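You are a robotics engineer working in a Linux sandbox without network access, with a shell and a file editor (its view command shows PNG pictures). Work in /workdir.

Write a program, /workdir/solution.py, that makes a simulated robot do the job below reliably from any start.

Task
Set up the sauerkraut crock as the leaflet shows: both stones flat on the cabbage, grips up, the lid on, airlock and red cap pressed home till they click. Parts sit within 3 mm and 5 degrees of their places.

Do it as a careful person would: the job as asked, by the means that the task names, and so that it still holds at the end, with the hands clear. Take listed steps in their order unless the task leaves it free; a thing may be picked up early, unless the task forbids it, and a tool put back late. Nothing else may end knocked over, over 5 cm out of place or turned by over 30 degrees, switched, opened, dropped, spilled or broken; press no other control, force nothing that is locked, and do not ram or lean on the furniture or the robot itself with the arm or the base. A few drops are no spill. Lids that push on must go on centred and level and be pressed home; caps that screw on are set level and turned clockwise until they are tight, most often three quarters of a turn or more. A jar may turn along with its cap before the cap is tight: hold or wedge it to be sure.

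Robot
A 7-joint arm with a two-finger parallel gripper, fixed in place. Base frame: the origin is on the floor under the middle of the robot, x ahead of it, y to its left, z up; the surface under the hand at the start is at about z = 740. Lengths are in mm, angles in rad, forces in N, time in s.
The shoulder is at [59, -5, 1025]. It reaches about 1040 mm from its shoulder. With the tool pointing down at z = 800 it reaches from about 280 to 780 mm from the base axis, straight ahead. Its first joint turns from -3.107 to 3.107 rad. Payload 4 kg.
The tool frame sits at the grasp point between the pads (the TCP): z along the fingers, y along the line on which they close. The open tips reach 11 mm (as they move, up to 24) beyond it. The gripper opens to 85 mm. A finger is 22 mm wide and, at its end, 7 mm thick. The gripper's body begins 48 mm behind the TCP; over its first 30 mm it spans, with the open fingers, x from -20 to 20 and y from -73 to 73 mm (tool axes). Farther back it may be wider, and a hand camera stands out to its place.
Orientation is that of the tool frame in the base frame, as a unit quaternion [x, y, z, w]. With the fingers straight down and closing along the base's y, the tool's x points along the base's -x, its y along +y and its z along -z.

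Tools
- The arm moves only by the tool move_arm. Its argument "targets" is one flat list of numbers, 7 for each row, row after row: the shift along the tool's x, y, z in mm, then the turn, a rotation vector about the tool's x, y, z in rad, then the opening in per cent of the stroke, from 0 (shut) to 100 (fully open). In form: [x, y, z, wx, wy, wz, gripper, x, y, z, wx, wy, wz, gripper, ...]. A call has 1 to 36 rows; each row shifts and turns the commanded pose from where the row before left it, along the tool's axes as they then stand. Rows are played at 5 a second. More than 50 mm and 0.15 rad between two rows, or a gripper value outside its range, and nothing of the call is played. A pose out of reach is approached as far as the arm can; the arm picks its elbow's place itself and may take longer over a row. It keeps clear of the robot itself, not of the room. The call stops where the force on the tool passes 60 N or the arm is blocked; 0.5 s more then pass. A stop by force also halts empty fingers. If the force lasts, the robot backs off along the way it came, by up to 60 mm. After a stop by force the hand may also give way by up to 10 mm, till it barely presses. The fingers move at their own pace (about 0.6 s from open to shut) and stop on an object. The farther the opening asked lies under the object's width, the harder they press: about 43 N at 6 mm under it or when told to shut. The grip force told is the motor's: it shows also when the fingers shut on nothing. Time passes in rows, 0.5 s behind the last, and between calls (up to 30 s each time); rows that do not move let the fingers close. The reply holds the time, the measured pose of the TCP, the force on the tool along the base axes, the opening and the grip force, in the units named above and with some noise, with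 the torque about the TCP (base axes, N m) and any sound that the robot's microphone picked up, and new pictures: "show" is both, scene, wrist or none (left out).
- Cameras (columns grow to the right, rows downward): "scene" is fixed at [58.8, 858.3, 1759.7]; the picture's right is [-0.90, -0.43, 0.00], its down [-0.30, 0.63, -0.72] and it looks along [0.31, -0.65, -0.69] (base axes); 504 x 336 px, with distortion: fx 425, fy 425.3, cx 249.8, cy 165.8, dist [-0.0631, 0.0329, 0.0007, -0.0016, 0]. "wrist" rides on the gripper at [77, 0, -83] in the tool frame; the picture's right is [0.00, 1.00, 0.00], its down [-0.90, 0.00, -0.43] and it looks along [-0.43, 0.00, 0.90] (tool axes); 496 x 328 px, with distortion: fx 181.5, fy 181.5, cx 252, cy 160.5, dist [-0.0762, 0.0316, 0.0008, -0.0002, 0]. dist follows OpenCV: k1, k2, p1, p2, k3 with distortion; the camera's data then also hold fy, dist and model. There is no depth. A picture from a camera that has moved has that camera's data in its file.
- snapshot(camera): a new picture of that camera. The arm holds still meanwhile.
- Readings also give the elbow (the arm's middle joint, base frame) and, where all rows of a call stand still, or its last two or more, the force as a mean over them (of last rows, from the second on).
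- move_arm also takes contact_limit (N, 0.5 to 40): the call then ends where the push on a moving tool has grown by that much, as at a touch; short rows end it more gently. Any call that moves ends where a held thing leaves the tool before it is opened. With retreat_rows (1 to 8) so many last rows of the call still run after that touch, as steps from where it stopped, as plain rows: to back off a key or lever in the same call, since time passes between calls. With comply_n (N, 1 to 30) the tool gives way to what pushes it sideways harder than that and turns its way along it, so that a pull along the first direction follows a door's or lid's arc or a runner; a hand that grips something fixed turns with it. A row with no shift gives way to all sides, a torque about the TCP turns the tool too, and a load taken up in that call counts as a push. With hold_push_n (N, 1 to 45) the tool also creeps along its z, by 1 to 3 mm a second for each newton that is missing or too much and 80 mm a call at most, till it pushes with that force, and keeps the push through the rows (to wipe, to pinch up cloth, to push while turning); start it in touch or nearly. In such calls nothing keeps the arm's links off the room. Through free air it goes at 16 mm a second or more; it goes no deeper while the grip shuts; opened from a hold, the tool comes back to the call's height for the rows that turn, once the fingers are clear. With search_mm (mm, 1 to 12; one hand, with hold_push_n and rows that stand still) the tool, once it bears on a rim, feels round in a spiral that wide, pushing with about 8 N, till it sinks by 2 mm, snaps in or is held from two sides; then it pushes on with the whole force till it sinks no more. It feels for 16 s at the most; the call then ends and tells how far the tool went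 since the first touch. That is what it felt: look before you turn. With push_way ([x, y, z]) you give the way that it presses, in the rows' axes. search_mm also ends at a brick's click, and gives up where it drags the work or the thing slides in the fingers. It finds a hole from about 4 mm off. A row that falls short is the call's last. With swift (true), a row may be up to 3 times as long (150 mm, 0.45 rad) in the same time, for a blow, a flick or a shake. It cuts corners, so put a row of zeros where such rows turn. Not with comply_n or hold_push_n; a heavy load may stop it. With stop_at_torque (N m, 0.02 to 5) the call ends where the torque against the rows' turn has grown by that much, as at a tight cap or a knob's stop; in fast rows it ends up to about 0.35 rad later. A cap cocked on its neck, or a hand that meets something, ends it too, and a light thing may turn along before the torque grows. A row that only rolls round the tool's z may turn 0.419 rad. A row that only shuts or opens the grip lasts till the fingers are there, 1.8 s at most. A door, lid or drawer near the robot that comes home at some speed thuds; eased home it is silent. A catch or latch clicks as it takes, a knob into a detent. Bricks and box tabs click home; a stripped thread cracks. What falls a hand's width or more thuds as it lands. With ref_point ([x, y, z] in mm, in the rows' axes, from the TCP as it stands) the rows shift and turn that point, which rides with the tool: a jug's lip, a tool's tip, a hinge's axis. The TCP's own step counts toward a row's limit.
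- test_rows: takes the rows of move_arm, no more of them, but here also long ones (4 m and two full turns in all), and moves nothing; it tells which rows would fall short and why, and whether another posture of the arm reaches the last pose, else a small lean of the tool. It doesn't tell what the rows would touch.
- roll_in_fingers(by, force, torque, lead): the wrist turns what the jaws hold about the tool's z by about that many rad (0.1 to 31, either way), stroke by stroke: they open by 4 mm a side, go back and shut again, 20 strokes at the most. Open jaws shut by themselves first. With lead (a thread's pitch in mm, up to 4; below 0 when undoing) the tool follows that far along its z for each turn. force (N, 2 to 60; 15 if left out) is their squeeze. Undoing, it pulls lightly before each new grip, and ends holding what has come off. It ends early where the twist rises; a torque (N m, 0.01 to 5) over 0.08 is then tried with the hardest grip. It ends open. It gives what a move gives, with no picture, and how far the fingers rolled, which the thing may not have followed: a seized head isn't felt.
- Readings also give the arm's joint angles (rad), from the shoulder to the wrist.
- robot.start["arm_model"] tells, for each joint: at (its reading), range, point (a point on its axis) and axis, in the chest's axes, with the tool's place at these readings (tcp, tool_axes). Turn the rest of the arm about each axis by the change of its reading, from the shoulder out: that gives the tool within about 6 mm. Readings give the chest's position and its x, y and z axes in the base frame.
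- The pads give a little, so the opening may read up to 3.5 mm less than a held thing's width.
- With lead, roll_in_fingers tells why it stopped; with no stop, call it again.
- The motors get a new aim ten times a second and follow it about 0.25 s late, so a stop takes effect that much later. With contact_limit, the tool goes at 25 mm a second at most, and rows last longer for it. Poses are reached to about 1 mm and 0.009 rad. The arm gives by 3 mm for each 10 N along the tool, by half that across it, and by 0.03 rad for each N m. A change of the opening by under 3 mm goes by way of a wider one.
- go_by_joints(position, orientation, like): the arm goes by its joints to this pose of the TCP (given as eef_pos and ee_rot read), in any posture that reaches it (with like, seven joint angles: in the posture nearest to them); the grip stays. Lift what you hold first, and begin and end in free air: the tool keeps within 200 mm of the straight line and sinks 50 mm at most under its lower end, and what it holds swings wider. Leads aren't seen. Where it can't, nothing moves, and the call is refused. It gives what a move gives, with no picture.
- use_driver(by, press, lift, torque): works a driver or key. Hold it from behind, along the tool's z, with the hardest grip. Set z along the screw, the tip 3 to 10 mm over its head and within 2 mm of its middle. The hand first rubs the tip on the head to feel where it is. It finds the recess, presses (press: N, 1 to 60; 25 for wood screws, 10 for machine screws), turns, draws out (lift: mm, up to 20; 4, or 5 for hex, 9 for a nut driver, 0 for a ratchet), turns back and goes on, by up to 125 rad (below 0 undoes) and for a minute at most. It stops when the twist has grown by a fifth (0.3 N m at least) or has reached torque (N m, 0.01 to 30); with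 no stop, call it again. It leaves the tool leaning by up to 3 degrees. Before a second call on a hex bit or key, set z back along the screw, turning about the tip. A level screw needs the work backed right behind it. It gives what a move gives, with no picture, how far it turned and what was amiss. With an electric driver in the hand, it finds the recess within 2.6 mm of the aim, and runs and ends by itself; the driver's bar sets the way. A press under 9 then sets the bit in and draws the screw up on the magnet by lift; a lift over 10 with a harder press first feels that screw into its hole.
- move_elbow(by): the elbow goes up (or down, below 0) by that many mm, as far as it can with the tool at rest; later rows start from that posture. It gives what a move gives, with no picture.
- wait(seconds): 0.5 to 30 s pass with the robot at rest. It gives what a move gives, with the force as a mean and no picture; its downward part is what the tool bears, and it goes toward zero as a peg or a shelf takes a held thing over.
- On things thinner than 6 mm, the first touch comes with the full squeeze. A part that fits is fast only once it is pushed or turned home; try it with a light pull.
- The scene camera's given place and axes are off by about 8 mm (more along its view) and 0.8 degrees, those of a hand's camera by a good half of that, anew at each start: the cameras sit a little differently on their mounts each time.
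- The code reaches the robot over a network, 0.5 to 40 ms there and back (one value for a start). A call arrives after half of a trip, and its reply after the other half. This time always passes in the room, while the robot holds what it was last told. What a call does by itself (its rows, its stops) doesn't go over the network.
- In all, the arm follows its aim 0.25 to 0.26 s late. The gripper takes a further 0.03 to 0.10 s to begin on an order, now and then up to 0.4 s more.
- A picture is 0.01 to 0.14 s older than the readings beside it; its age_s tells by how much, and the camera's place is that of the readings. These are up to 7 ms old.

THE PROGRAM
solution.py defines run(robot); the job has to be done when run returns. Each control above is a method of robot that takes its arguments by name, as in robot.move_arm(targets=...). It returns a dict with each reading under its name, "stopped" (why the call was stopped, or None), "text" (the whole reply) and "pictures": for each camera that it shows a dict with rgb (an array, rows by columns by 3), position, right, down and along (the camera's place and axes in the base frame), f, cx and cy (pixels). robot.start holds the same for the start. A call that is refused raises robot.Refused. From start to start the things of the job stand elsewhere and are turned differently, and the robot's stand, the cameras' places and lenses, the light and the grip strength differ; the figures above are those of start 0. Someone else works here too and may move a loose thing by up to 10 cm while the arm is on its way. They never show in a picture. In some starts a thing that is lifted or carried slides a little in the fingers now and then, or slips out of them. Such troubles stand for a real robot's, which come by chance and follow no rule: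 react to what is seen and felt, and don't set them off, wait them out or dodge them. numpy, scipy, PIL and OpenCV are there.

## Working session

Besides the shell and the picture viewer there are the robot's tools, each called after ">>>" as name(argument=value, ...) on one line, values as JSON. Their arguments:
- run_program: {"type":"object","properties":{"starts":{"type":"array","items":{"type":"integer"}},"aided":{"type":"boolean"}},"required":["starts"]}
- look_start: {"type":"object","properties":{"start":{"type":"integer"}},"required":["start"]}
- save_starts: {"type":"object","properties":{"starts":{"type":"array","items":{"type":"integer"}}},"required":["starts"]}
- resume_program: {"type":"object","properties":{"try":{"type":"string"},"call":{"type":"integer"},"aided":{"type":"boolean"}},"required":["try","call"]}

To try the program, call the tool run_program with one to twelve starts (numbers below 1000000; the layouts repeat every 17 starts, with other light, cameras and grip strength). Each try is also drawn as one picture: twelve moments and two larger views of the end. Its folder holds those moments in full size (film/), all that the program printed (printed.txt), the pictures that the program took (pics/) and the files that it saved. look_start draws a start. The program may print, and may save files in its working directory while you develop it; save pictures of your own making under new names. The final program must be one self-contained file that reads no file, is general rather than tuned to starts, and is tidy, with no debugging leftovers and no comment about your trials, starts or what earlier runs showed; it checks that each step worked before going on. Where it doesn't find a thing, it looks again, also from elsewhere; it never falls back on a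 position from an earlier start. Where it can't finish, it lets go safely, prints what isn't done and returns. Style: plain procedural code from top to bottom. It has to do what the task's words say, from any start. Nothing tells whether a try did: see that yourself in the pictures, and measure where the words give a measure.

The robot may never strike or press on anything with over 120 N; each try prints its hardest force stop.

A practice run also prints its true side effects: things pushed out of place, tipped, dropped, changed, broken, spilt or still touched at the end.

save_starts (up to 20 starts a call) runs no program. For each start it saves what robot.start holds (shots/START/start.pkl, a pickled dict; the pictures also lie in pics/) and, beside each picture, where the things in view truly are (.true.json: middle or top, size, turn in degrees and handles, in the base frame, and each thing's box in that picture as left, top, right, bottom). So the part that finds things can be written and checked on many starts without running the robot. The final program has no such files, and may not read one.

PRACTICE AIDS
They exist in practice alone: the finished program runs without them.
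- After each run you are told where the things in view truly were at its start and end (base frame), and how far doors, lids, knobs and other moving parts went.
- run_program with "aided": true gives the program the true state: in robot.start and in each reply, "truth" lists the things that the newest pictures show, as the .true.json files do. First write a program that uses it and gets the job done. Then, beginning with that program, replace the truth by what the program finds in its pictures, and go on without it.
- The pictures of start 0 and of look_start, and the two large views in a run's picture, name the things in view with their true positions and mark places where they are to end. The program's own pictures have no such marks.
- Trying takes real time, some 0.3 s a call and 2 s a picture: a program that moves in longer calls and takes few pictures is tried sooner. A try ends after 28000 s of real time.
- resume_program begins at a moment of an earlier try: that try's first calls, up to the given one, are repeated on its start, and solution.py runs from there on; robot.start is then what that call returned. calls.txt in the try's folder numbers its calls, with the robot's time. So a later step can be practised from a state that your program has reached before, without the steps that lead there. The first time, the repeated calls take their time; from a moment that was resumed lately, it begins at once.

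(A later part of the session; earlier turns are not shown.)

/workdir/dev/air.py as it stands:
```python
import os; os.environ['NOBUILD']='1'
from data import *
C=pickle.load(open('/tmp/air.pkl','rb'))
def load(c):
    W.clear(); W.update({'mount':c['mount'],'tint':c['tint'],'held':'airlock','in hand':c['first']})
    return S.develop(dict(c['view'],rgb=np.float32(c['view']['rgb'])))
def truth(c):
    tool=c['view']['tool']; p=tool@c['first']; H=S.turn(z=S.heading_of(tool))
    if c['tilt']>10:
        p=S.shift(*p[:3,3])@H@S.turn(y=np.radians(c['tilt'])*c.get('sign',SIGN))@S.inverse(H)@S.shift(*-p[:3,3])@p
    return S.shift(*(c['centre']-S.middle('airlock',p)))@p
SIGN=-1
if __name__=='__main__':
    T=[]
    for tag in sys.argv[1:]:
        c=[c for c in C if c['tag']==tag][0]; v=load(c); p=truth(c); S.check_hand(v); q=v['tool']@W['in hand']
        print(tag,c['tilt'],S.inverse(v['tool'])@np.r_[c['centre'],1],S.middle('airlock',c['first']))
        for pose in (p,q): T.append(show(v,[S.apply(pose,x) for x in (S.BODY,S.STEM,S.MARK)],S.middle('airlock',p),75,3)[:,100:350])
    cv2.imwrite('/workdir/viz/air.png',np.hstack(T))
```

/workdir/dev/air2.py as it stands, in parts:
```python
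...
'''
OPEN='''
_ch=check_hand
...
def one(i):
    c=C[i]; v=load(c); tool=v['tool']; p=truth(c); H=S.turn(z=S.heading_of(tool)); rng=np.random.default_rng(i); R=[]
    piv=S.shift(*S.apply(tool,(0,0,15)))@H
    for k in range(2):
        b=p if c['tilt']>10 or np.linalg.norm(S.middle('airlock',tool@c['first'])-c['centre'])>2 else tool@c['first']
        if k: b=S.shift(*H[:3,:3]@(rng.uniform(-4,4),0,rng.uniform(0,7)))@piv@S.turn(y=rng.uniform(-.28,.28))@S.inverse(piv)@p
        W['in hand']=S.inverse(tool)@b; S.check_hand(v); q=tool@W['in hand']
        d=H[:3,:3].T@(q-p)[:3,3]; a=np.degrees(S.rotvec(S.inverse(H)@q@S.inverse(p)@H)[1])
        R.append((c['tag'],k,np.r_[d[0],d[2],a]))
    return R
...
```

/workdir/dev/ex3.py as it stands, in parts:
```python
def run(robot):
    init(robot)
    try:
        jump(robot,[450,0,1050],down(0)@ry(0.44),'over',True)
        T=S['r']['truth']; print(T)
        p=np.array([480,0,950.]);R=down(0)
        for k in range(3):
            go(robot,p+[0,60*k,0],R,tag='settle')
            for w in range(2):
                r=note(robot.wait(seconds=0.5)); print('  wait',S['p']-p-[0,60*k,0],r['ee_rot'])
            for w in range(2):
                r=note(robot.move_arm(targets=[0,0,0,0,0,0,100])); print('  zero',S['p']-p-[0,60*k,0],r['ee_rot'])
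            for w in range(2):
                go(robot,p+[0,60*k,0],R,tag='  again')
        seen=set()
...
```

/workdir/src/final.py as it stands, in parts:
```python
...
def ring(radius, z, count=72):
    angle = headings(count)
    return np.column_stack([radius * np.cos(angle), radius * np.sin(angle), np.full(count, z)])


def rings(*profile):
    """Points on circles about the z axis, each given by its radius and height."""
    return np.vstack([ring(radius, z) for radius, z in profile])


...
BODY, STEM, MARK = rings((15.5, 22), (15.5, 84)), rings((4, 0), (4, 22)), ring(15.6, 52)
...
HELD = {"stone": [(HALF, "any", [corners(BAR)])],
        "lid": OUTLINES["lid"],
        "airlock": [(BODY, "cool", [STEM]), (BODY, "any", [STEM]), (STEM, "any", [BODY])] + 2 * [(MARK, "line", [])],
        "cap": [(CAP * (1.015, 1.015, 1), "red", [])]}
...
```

View /workdir/viz/air.png

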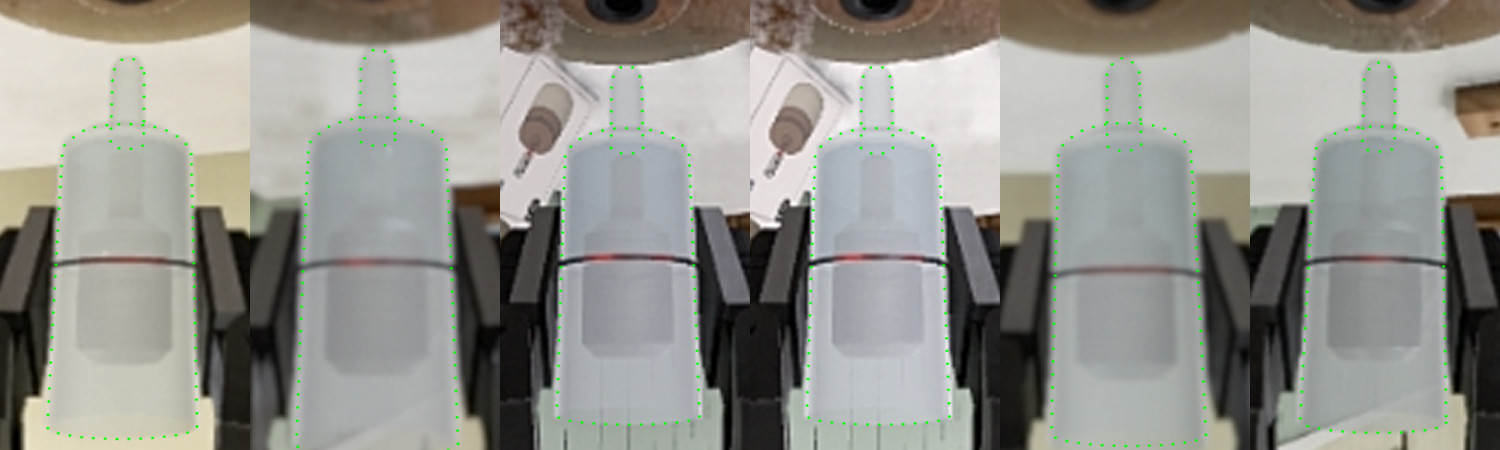

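```bash
cd /workdir/dev; python - <<'EOF'
s=open('air2.py').read()
s=s.replace("OPEN='''","""DIM='''
B2=rings((13.7,21.5),(16,24),(16,84)); S2=rings((2.8,-0.8),(4.5,2.5),(4.5,22)); M2=ring(16,51.8)
'''
A1='''
HELD["airlock"]=[(B2,"cool",[S2]),(B2,"any",[S2]),(S2,"any",[B2])]+2*[(M2,"line",[])]
'''
A2='''
HELD["airlock"]=[(B2,"any",[S2]),(S2,"any",[B2]),(M2,"line",[])]
'''
A3='''
HELD["airlock"]=[(B2,"any",[S2])]+2*[(S2,"any",[B2]),(M2,"line",[])]
'''
A4='''
HELD["airlock"]=[(B2,"any",[S2]),(S2,"any",[B2]),(MARK,"line",[])]
'''
OPEN='''""")
open('air2.py','w').write(s)
EOF
for v in DIM+A1+OPEN RIDGE+DIM+A1+OPEN RIDGE+DIM+A2+OPEN RIDGE+DIM+A3+OPEN DIM+A4+OPEN RIDGE+DIM+A1; do N=3 V=$v python air2.py; done
```

```text
DIM+A1+OPEN 0 n 85 tip err mean [-0.2  0.2 -0. ] sd [0.3 0.4 0. ] BAD 0 []
DIM+A1+OPEN 1 n 85 tip err mean [-0.3  0.2 -0.4] sd [0.9 0.4 1. ] BAD 13 [('65:120', [-9.0, 2.0, 8.0]), ('71:156', [-4.0, 4.0, 7.0]), ('72:169', [-3.0, -0.0, 1.0])]
RIDGE+DIM+A1+OPEN 0 n 85 tip err mean [-0.2  0.2 -0. ] sd [0.3 0.4 0. ] BAD 0 []
RIDGE+DIM+A1+OPEN 1 n 85 tip err mean [-0.4  0.2 -0.3] sd [1.  0.4 1.1] BAD 14 [('55:123', [-2.0, 0.0, 2.0]), ('61:145', [-2.0, 1.0, 2.0]), ('65:120', [-9.0, 2.0, 9.0])]
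RIDGE+DIM+A2+OPEN 0 n 85 tip err mean [-0.2  0.2 -0. ] sd [0.3 0.4 0. ] BAD 0 []
RIDGE+DIM+A2+OPEN 1 n 85 tip err mean [-0.7  0.2  0.2] sd [0.8 0.4 1. ] BAD 6 [('65:120', [-9.0, 2.0, 8.0]), ('72:216', [-3.0, 0.0, 1.0]), ('79:151', [-8.0, 1.0, 7.0])]
RIDGE+DIM+A3+OPEN 0 n 85 tip err mean [-0.1  0.2 -0.1] sd [0.4 0.4 0.4] BAD 0 []
RIDGE+DIM+A3+OPEN 1 n 85 tip err mean [-0.4  0.2 -0.2] sd [0.7 0.4 0.9] BAD 6 [('58:499', [-2.0, 1.0, 2.0]), ('72:216', [-3.0, 0.0, 0.0]), ('79:151', [-10.0, 1.0, 8.0])]
DIM+A4+OPEN 0 n 85 tip err mean [-0.2  0.2 -0. ] sd [0.3 0.4 0. ] BAD 0 []
DIM+A4+OPEN 1 n 85 tip err mean [-0.7  0.2  0.3] sd [0.7 0.4 1. ] BAD 10 [('65:120', [-9.0, 2.0, 9.0]), ('71:156', [-3.0, 0.0, 2.0]), ('74:129', [-2.0, 0.0, 2.0])]
RIDGE+DIM+A1 0 n 85 tip err mean [-0.2  0.2 -0. ] sd [0.3 0.4 0.1] BAD 2 [('79:157', [-2.0, -2.0, -2.0]), ('79:165', [-2.0, -2.0, -2.0])]
RIDGE+DIM+A1 1 n 85 tip err mean [-0.4  0.  -0.7] sd [0.9 0.8 2.1] BAD 14 [('58:491', [-2.0, -2.0, -3.0]), ('65:120', [-9.0, 3.0, 9.0]), ('70:132', [-3.0, 1.0, 3.0])]
```

```bash
cd /workdir/dev; python - <<'EOF'
s=open('air2.py').read()
s=s.replace("OPEN='''","""A5='''
HELD["airlock"]=[(B2,"any",[S2])]+2*[(S2,"any",[B2])]
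'''
A6='''
HELD["airlock"]=[(B2,"any",[S2])]+2*[(S2,"any",[B2]),(MARK,"line",[])]
'''
A7='''
HELD["airlock"]=[(B2,"any",[S2]),(MARK,"line",[])]+2*[(S2,"any",[B2])]
'''
A8='''
HELD["airlock"]=[(B2,"any",[S2]),(M2,"line",[])]+2*[(S2,"any",[B2])]
'''
OPEN='''""",1)
s=s.replace("for k in range(2):","for k in range(3):").replace("R.append((c['tag'],k,","R.append((c['tag'],min(k,1),")
open('air2.py','w').write(s)
EOF
for v in DIM+A4+OPEN DIM+A5+OPEN DIM+A6+OPEN DIM+A7+OPEN RIDGE+DIM+A2+OPEN RIDGE+DIM+A3+OPEN RIDGE+DIM+A8+OPEN; do N=0 V=$v python air2.py; done
```

```text
DIM+A4+OPEN 0 n 85 tip err mean [-0.2  0.2 -0. ] sd [0.3 0.4 0. ] BAD 0 []
DIM+A4+OPEN 1 n 170 tip err mean [-0.6  0.2  0.2] sd [0.8 0.4 1.1] BAD 27 []
DIM+A5+OPEN 0 n 85 tip err mean [-0.2  0.2 -0. ] sd [0.3 0.4 0. ] BAD 0 []
DIM+A5+OPEN 1 n 170 tip err mean [-0.5  0.2  0.1] sd [0.9 0.7 1.5] BAD 32 []
DIM+A6+OPEN 0 n 85 tip err mean [-0.2  0.2 -0. ] sd [0.3 0.4 0.2] BAD 0 []
DIM+A6+OPEN 1 n 170 tip err mean [-0.5  0.2  0.1] sd [0.8 0.4 1.1] BAD 16 []
DIM+A7+OPEN 0 n 85 tip err mean [-0.2  0.2 -0. ] sd [0.3 0.4 0. ] BAD 0 []
DIM+A7+OPEN 1 n 170 tip err mean [-0.5  0.2  0. ] sd [0.8 0.4 1.1] BAD 15 []
RIDGE+DIM+A2+OPEN 0 n 85 tip err mean [-0.2  0.2 -0. ] sd [0.3 0.4 0. ] BAD 0 []
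RIDGE+DIM+A2+OPEN 1 n 170 tip err mean [-0.6  0.2  0.1] sd [0.8 0.4 1. ] BAD 20 []
RIDGE+DIM+A3+OPEN 0 n 85 tip err mean [-0.1  0.2 -0.1] sd [0.4 0.4 0.4] BAD 0 []
RIDGE+DIM+A3+OPEN 1 n 170 tip err mean [-0.4  0.2 -0.2] sd [0.8 0.4 0.9] BAD 9 []
RIDGE+DIM+A8+OPEN 0 n 85 tip err mean [-0.2  0.2 -0. ] sd [0.3 0.4 0. ] BAD 0 []
RIDGE+DIM+A8+OPEN 1 n 170 tip err mean [-0.4  0.2 -0.2] sd [0.8 0.4 1.1] BAD 16 []
```

```bash
cd /workdir && cmp solution.py /tmp/final_unaided_b.py && echo same && wc -l solution.py && ls src dev && cat src/build.sh
```

```text
same
1535 solution.py
dev:
air.py
air2.py
air3.py
cache_air.py
calls.py
data.py
drops.py
drops2.py
ec.py
ec2.py
eh.py
eh2.py
eh3.py
es.py
es2.py
ev.py
ex1.py
ex2.py
ex3.py
ex4.py
ex5.py
ex6.py
f1.py
f2.py
f3.py
fake.py
hand.py
lib0.py
lid.py
links.py
m1.py
m2.py
m2_005_start7.npy
m2_006_start9.npy
m3.py
m4.py
m5.py
m_005_start7.npy
m_006_start9.npy
mc.py
mc2.py
mont.py
moved.py
openpic.py
placed.py
pp.py
pres.py
probe_hand.py
probe_stones.py
resume.py
sh.py
sh2.py
sh3.py
slides.py
st2.py
st3.py
stones.py
strip.py
sub.py
swings.py
t1.py
t2.py
t3.py
t4.py
t5.py
t6.py
trims.py
vis0.py

src:
a_head.py
b_arm.py
build.sh
c2_find.py
c_see.py
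d_plan.py
e_task.py
final.py
final_027b.py
shim_check.py
shim_fix.py
shim_log.py
shim_probe.py
shim_resume.py
shim_survey.py
shim_truth.py
cd /workdir/src
cat a_head.py b_arm.py c_see.py c2_find.py d_plan.py e_task.py > final.py
cat final.py "$@" > ../solution.py
```

```bash
cd /workdir && sed -n 1,420p solution.py
```

```text
"""Set up the sauerkraut crock: two stones, the lid, the airlock and its red cap.

The hand camera surveys the table and fits each thing's shape to its pictures. Each part is then
looked at again, taken, measured between the fingers, felt into its place and looked at once more.

Lengths are in mm and angles in rad. A pose is a 4x4 matrix. Each thing's frame has its origin
at the foot of its axis (for a stone, the axis of the whole disc) and z up along it.
"""
import itertools
import re

import cv2
import numpy as np
from scipy.ndimage import map_coordinates
from scipy.optimize import least_squares
from scipy.spatial import ConvexHull
from scipy.spatial.transform import Rotation

TABLE = 740.0
SHOULDER = np.array([60.0, 0.0, 1025.0])
UPPER_ARM, FOREARM, HAND = 420.8, 314.3, 309.7
JOINT_LOW = np.array([-3.05, -2.2, -3.05, 0.035, -3.05, -2.04, -3.05])
JOINT_HIGH = np.array([3.05, 2.2, 3.05, 2.53, 3.05, 2.04, 3.05])
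# Beyond this angle of the first joint, the elbow has to swing round the robot's own mast.
MAST_SIDE = 1.55
STROKE = 85.0
HOVER = 70.0
# Width, depth and height of the leaflet's sloping face.
LEAFLET = (420, 193, 265)

KIND = {"crock": "crock", "lid": "lid", "cap": "cap", "holder": "holder",
        "first stone": "stone", "second stone": "stone", "airlock": "airlock"}
# What each part sits on, and how far above that thing's origin.
SEAT = {"first stone": ("crock", 78.0), "second stone": ("crock", 78.0), "lid": ("crock", 121.0),
        "airlock": ("lid", 14.0), "cap": ("airlock", 74.5)}
MATE = {"first stone": "second stone", "second stone": "first stone"}

# All that the program knows about the robot and the room; run() fills it.
#   tool, aim: the measured and the commanded tool pose; opening, asked: the same for the fingers
#   held, width, in hand: the part in the fingers, its width there and its pose in the tool frame
#   things: each thing's pose as last seen; seated: the parts that were felt or heard to seat
#   bearing, table, work area, leaflet: where the work lies; split: the line between the stones
#   mount, pads, tint: the hand camera's calibration
W = {}


# ---------------------------------------------------------------- poses

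def shift(x=0.0, y=0.0, z=0.0):
    pose = np.eye(4)
    pose[:3, 3] = x, y, z
    return pose


def turn(x=0.0, y=0.0, z=0.0):
    pose = np.eye(4)
    pose[:3, :3] = cv2.Rodrigues(np.array([x, y, z], float))[0]
    return pose


def inverse(pose):
    return np.linalg.inv(pose)


def apply(pose, points):
    return np.asarray(points, float) @ pose[:3, :3].T + pose[:3, 3]


def rotvec(pose):
    return Rotation.from_matrix(pose[:3, :3]).as_rotvec()


def apart(a, b):
    """Distance and angle between two poses."""
    return np.linalg.norm(a[:3, 3] - b[:3, 3]), np.linalg.norm(rotvec(inverse(a) @ b))


def blend(a, b, share):
    """The pose that lies this share of the way from a to b."""
    pose = a @ turn(*share * rotvec(inverse(a) @ b))
    pose[:3, 3] = a[:3, 3] + share * (b[:3, 3] - a[:3, 3])
    return pose


def wrap(angle):
    return (angle + np.pi) % (2 * np.pi) - np.pi


def raised(pose, height):
    return shift(z=height) @ pose


def tool_pose(point, heading, lean):
    """Fingers down, the camera's side toward `heading`, the tips swung that way by `lean`."""
    return shift(*point) @ turn(z=heading) @ turn(x=np.pi) @ turn(y=lean)


def heading_of(tool):
    return np.arctan2(tool[0, 1], -tool[1, 1])


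def polar(point):
    """Bearing and distance of a point, seen from the shoulder."""
    x, y = point[0] - SHOULDER[0], point[1] - SHOULDER[1]
    return np.arctan2(y, x), np.hypot(x, y)


def from_polar(bearing, radius, z):
    return np.array([SHOULDER[0] + radius * np.cos(bearing), SHOULDER[1] + radius * np.sin(bearing), z])


def headings(count):
    """So many angles, evenly spread over a full turn."""
    return np.arange(count) * 2 * np.pi / count


# ---------------------------------------------------------------- shapes

def ring(radius, z, count=72):
    angle = headings(count)
    return np.column_stack([radius * np.cos(angle), radius * np.sin(angle), np.full(count, z)])


def rings(*profile):
    """Points on circles about the z axis, each given by its radius and height."""
    return np.vstack([ring(radius, z) for radius, z in profile])


def corners(box):
    return np.array(list(itertools.product(box[0:2], box[2:4], box[4:6])), float)


def half_disc(radius, flat, z):
    angle = np.linspace(np.arcsin(flat / radius), np.pi - np.arcsin(flat / radius), 37)
    return np.column_stack([radius * np.cos(angle), radius * np.sin(angle), np.full(37, z)])


def turned_skin(*profile):
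    """Points about 5 mm apart on a surface of revolution."""
    points = []
    for a, b in itertools.pairwise(np.array(profile, float)):
        for radius, z in np.linspace(a, b, int(np.linalg.norm(b - a) / 5) + 2):
            points.append(ring(radius, z, int(1.25 * radius) + 1))
    return np.vstack(points)


def box_skin(box):
    """Points about 5 mm apart that fill a box."""
    axes = [np.linspace(a, b, int((b - a) / 5) + 2) for a, b in zip(box[0::2], box[1::2])]
    return np.array(list(itertools.product(*axes)))


BAR = (-20.5, 20.5, 19.0, 33.0, 17.5, 36.0)
CAMERA = (20, 106, 0, 28, -130, -72)
BOUNDS = {"stone": (-58.5, 58.5, 1.5, 58.5, 0, 36), "lid": (-73.5, 73.5, -73.5, 73.5, 0, 36),
          "airlock": (-15.5, 15.5, -15.5, 15.5, 0, 84), "cap": (-19, 19, -19, 19, 0, 13),
          "holder": (-35, 35, -35, 35, 0, 32), "crock": (-76, 76, -76, 76, 0, 128)}
DISC = turned_skin((58.5, 0), (58.5, 17.5), (0, 17.5))
SKIN = {"crock": turned_skin((76, 0), (76, 128), (63, 128), (63, 78)),
        "stone": np.vstack([DISC[DISC[:, 1] > 1], box_skin(BAR)]),
        "lid": turned_skin((73.5, 5), (73.5, 11), (19.5, 20), (19.5, 36), (0, 36)),
        "airlock": turned_skin((4, 0), (4, 22), (15.5, 22), (15.5, 84), (0, 84)),
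        "cap": turned_skin((18.75, 0), (18.75, 13), (0, 13)),
        "holder": box_skin(BOUNDS["holder"])}
# The airlock's frame when it lies with its middle over the origin and its stem along x.
LYING = shift(42, 0, 15.5) @ turn(y=-np.pi / 2)
# The cap's frame when it stands on its edge there.
ON_EDGE = shift(6.5, 0, 18.75) @ turn(y=-np.pi / 2)


def middle(name, pose):
    """The middle of the box round a thing."""
    return apply(pose, np.reshape(BOUNDS[KIND[name]], (3, 2)).mean(1))


def level(pose):
    """Whether a thing's axis points up."""
    return pose[2, 2] > 0.5


def resting(kind, x, y, heading, z=TABLE):
    """The pose of a part that lies flat with its middle over x, y."""
    pose = shift(x, y, z) @ turn(z=heading)
    return pose @ LYING if kind == "airlock" else pose @ shift(y=-30 if kind == "stone" else 0)


def tip_reach(opening):
    """How far the fingertips stand beyond the TCP."""
    return 24 - 13 * (np.clip(opening, 0, STROKE) / STROKE) ** 2.3


def finger_boxes(opening):
    """The finger on the +y side as boxes (x, y and z ranges) in the tool frame."""
    y, tip = opening / 2, tip_reach(opening)
    return [(-11, 11, y, y + 7, tip - 38, tip), (-8, 8, y + 7, y + 11.5, tip - 38, tip - 9),
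            (-11, 11, y, y + 20, tip - 47, tip - 37), (-11, 11, y, y + 32, tip - 64, tip - 46),
            (-11, 11, y, max(y + 32, 66.5), -100, tip - 63), (-20, 20, 0.6 * y, y + 12, -85, tip - 42)]


def hand_boxes(opening):
    """The +y half of fingers, palm, connector, wrist and camera."""
    return finger_boxes(opening) + [
        (-38, 38, 0, 22, -150, -62), (-27, 27, 0, 38, -150, -62), (-51, 0, 0, 15, -145, -70),
        (-50, 50, 0, 30, -365, -140), (-36, 36, 0, 50, -365, -140),
        CAMERA, (20, 98, 0, 50, -200, -122)]


# ---------------------------------------------------------------- reach and room

def joints_for(tool):
    """Joint angles with the elbow up for a tool pose, or None where it is out of reach."""
    wrist = tool[:3, 3] - HAND * tool[:3, 2]
    bearing, radius = polar(wrist)
    height = wrist[2] - SHOULDER[2]
    bend = (radius ** 2 + height ** 2 - UPPER_ARM ** 2 - FOREARM ** 2) / (2 * UPPER_ARM * FOREARM)
    if abs(bend) > 1 or radius < 230:
        return None
    elbow = np.arccos(bend)
    pitch = np.arctan2(radius, height) - np.arctan2(FOREARM * np.sin(elbow), UPPER_ARM + FOREARM * bend)
    m = (turn(z=bearing) @ turn(y=pitch + elbow)).T @ tool
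    return np.array([bearing, pitch, 0, elbow, -np.arctan2(m[1, 2], m[0, 2]),
                     np.arccos(np.clip(m[2, 2], -1, 1)), wrap(np.pi - np.arctan2(m[2, 1], -m[2, 0]))])


def joint_margin(tool):
    """How far the arm is from a joint's end, a straight elbow or a straight wrist."""
    joints = joints_for(tool)
    if joints is None:
        return -1.0
    return min((joints - JOINT_LOW).min(), (JOINT_HIGH - joints).min(), joints[3] - 0.1, joints[5] - 0.1)


def obstacles(*without):
    """Points on everything that stands on the table, but for the things named."""
    skins = [apply(pose, SKIN[KIND[name]]) for name, pose in W["things"].items() if name not in without]
    return np.vstack(skins + [W["leaflet"]])


def highest(names):
    """The height of the top of these things, but for a held one."""
    tops = [apply(W["things"][name], SKIN[KIND[name]])[:, 2].max() for name in names if name != W["held"]]
    return max(tops, default=TABLE)


def box_gap(boxes, local):
    """Least distance from boxes to points in their frame, 40 at most."""
    low, high = np.array(boxes)[:, 0::2], np.array(boxes)[:, 1::2]
    near = local[((local > low.min(0) - 40) & (local < high.max(0) + 40)).all(1), None]
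    outside = np.maximum(np.maximum(low - near, near - high), 0)
    return np.sqrt((outside ** 2).sum(2).min(initial=1600))


def hand_gap(tool, opening, points):
    """Least distance to points from the hand."""
    local = apply(inverse(tool), points)
    local[:, 1] = np.abs(local[:, 1])
    return box_gap(hand_boxes(opening), local)


def part_gap(name, pose, points):
    """Least distance to points from a part, which lies both within its box and within its cylinder."""
    local, bounds = apply(inverse(pose), points), BOUNDS[KIND[name]]
    radial = np.column_stack([np.hypot(*local.T[:2]), np.full(len(local), bounds[3]), local[:, 2]])
    return max(box_gap([bounds], local), box_gap([bounds], radial))


def strain(tool, opening, points, drop=HOVER):
    """A price for coming straight down to a tool pose: 0 is easy, inf can't be done."""
    way = [raised(tool, height) for height in (drop, drop / 2, 12, 0)]
    margin = min(joint_margin(way[0]), joint_margin(tool))
    too_flat = tool[2, 2] > -0.6 or apply(tool, corners(CAMERA))[:, 2].min() < TABLE + 3
    if margin < 0.15 or too_flat:
        return np.inf
    gap = min(hand_gap(pose, opening, points) for pose in way)
    if gap < 0.5:
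        return np.inf
    return 6 * max(0.45 - margin, 0) + 0.03 * max(10 - gap, 0) ** 2 + 3 * max(joints_for(tool)[0] - MAST_SIDE, 0)


def within_reach(tool):
    """The pose itself, or the nearest one toward the shoulder that the elbow can stretch to."""
    wrist = tool[:3, 3] - HAND * tool[:3, 2]
    bearing, radius = polar(wrist)
    excess = max(radius - np.sqrt(max(728 ** 2 - (wrist[2] - SHOULDER[2]) ** 2, 0)), 0)
    return shift(-excess * np.cos(bearing), -excess * np.sin(bearing)) @ tool


def sweep(start, end):
    """Poses from start to end round the shoulder; the camera never swings through the arm's side."""
    ends = []
    for pose in (start, end):
        bearing, radius = polar(pose[:3, 3])
        ends.append([bearing, radius, pose[2, 3], wrap(heading_of(pose) - bearing)])
    leans = [turn(z=-heading_of(pose)) @ shift(*-pose[:3, 3]) @ pose for pose in (start, end)]
    change = np.abs(np.subtract(*ends))
    length = np.linalg.norm(change[:3] * [max(ends[0][1], ends[1][1]), 1, 1])
    angle = change[0] + change[3] + apart(*leans)[1]
    count = int(max(length / 30, angle / 0.11)) + 1
    poses = []
    for share in np.arange(1, count + 1) / count:
        bearing, radius, z, heading = np.add(np.multiply(ends[0], 1 - share), np.multiply(ends[1], share))
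        pose = shift(*from_polar(bearing, radius, z)) @ turn(z=bearing + heading) @ blend(*leans, share)
        poses.append(within_reach(pose))
    return poses


def least_gap(poses, opening, points):
    """The least room, up to 18 mm, that hand and held part have along a way; -1 if the arm can't follow."""
    joints = [joints_for(pose) for pose in poses]
    if min(map(joint_margin, poses)) < 0.06 or any(np.abs(a - b).max() > 1 for a, b in itertools.pairwise(joints)):
        return -1.0
    gaps = [hand_gap(pose, opening, points) for pose in poses]
    if W["held"]:
        gaps += [part_gap(W["held"], pose @ W["in hand"], points) for pose in poses]
    return min(gaps + [18])


def climb(pose, z, opening, points):
    """The roomiest way from a pose up to the height z: straight up, or slanting to some side."""
    best, room = None, min(least_gap([pose], opening, points), 18) - 0.5
    for aside, way in [(0, 0)] + list(itertools.product((30, 70, 140), polar(pose[:3, 3])[0] + np.pi + headings(8))):
        top = shift(aside * np.cos(way), aside * np.sin(way), z - pose[2, 3]) @ pose
        poses = [pose] + [within_reach(blend(pose, top, share)) for share in np.linspace(0, 1, 13)[1:]]
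        gap = least_gap(poses, opening, points) - aside / 100
        if best is None or gap > best[0]:
            best = (gap, poses)
        if gap > room - aside / 100:
            break
    return best[1] if best[0] > 0 else None


def route(goal, opening):
    """Tool poses that lead to the goal clear of everything, or None."""
    start, points = W["aim"], obstacles(W["held"])
    if apart(start, goal)[0] < 110:
        poses = sweep(start, goal) + [goal]
        if least_gap(poses, opening, points) > max(least_gap([start, goal], opening, points) - 2, 0):
            return poses
    lowest = max(start[2, 3], goal[2, 3], highest(W["things"]) + 70)
    for extra, (furthest, upright) in itertools.product((0, 60, 130), ((900, False), (600, False), (560, True))):
        up, down = (climb(pose, lowest + extra, opening, points) for pose in (start, goal))
        if up and down:
            turns = []
            for top in (up[-1], down[-1]):
                bearing, radius = polar(top[:3, 3])
                point = from_polar(bearing, min(radius, furthest), top[2, 3])
                turns.append(tool_pose(point, heading_of(top), 0) if upright else shift(*point - top[:3, 3]) @ top)
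            across = [pose for a, b in itertools.pairwise([up[-1], *turns, down[-1]]) for pose in sweep(a, b)]
            if least_gap(across, opening, points) > 15:
                return up + across + down[::-1]
    return None


# ---------------------------------------------------------------- moving

def note(reply):
    """Keep the readings of a reply, and take in a click or the loss of the held part."""
    W["tool"] = shift(*reply["eef_pos"])
    W["tool"][:3, :3] = Rotation.from_quat(reply["ee_rot"]).as_matrix()
    W["opening"] = reply["opening"]
    name = W["held"]
    if name and W["opening"] < W["width"] - 4:
        W["things"][name] = resting(KIND[name], *middle(name, W["tool"] @ W["in hand"])[:2], 0)
        W["held"] = None
    elif name and re.search("heard.*(snap|click)", reply["text"]):
        W["seated"].add(name)
    return reply


def play(poses, step=40.0, **options):
    """Take the tool through these poses in straight lines; tells whether it went unstopped."""
    rows = []
    for a, b in itertools.pairwise([W["aim"]] + poses):
        distance, angle = apart(a, b)
        count = int(np.ceil(max(distance / step, angle / 0.13) - 1e-6))
        for here, there in itertools.pairwise(blend(a, b, k / count) for k in range(count + 1) if count):
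            row = inverse(here) @ there
            rows.append([*row[:3, 3], *rotvec(row), 100 * W["asked"] / STROKE])
    for first in range(0, len(rows), 36):
        reply = note(W["robot"].move_arm(targets=np.ravel(rows[first:first + 36]).tolist(), **options))
        if reply["stopped"]:
            W["aim"] = W["tool"]
            return False
    W["aim"] = poses[-1]
    if "contact_limit" not in options:
        if apart(poses[-1], W["tool"])[0] > 1.5:
            note(W["robot"].wait(seconds=0.7))
        distance, angle = apart(poses[-1], W["tool"])
        W["aim"] = blend(poses[-1], W["tool"], 0.3 if distance < 3 and angle < 0.03 else 1)
    return True


def fingers(opening):
    """Ask for this opening and wait for the fingers."""
    W["asked"] = float(np.clip(opening, 0, STROKE))
    note(W["robot"].move_arm(targets=[0.0] * 6 + [100 * W["asked"] / STROKE]))


def go_by_joints(goal):
    """Go to a pose with the elbow up, if the tool is high enough to swing; tells whether it went."""
    like = joints_for(goal)
    if like is None or W["tool"][2, 3] < highest(W["things"]) + 110:
        return False
    try:
        note(W["robot"].go_by_joints(position=goal[:3, 3].tolist(), like=like.tolist(),
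                                     orientation=Rotation.from_matrix(goal[:3, :3]).as_quat().tolist()))
    except W["robot"].Refused:
        return False
    W["aim"] = W["tool"]
    return True


def untangle(here):
    """Rise and bring the arm into a plain posture: where it is if `here` allows, or else toward the front."""
    rise(max(1090 - W["aim"][2, 3], 10))
    bearings = np.clip(W["bearing"], -1, 1) * np.array([1, 0.5, 0])
    goals = [tool_pose(from_polar(bearing, 480, 1090), bearing, 0.3) for bearing in bearings]
    for goal in [W["aim"]] + goals if here else goals:
        if go_by_joints(goal):
            break
```

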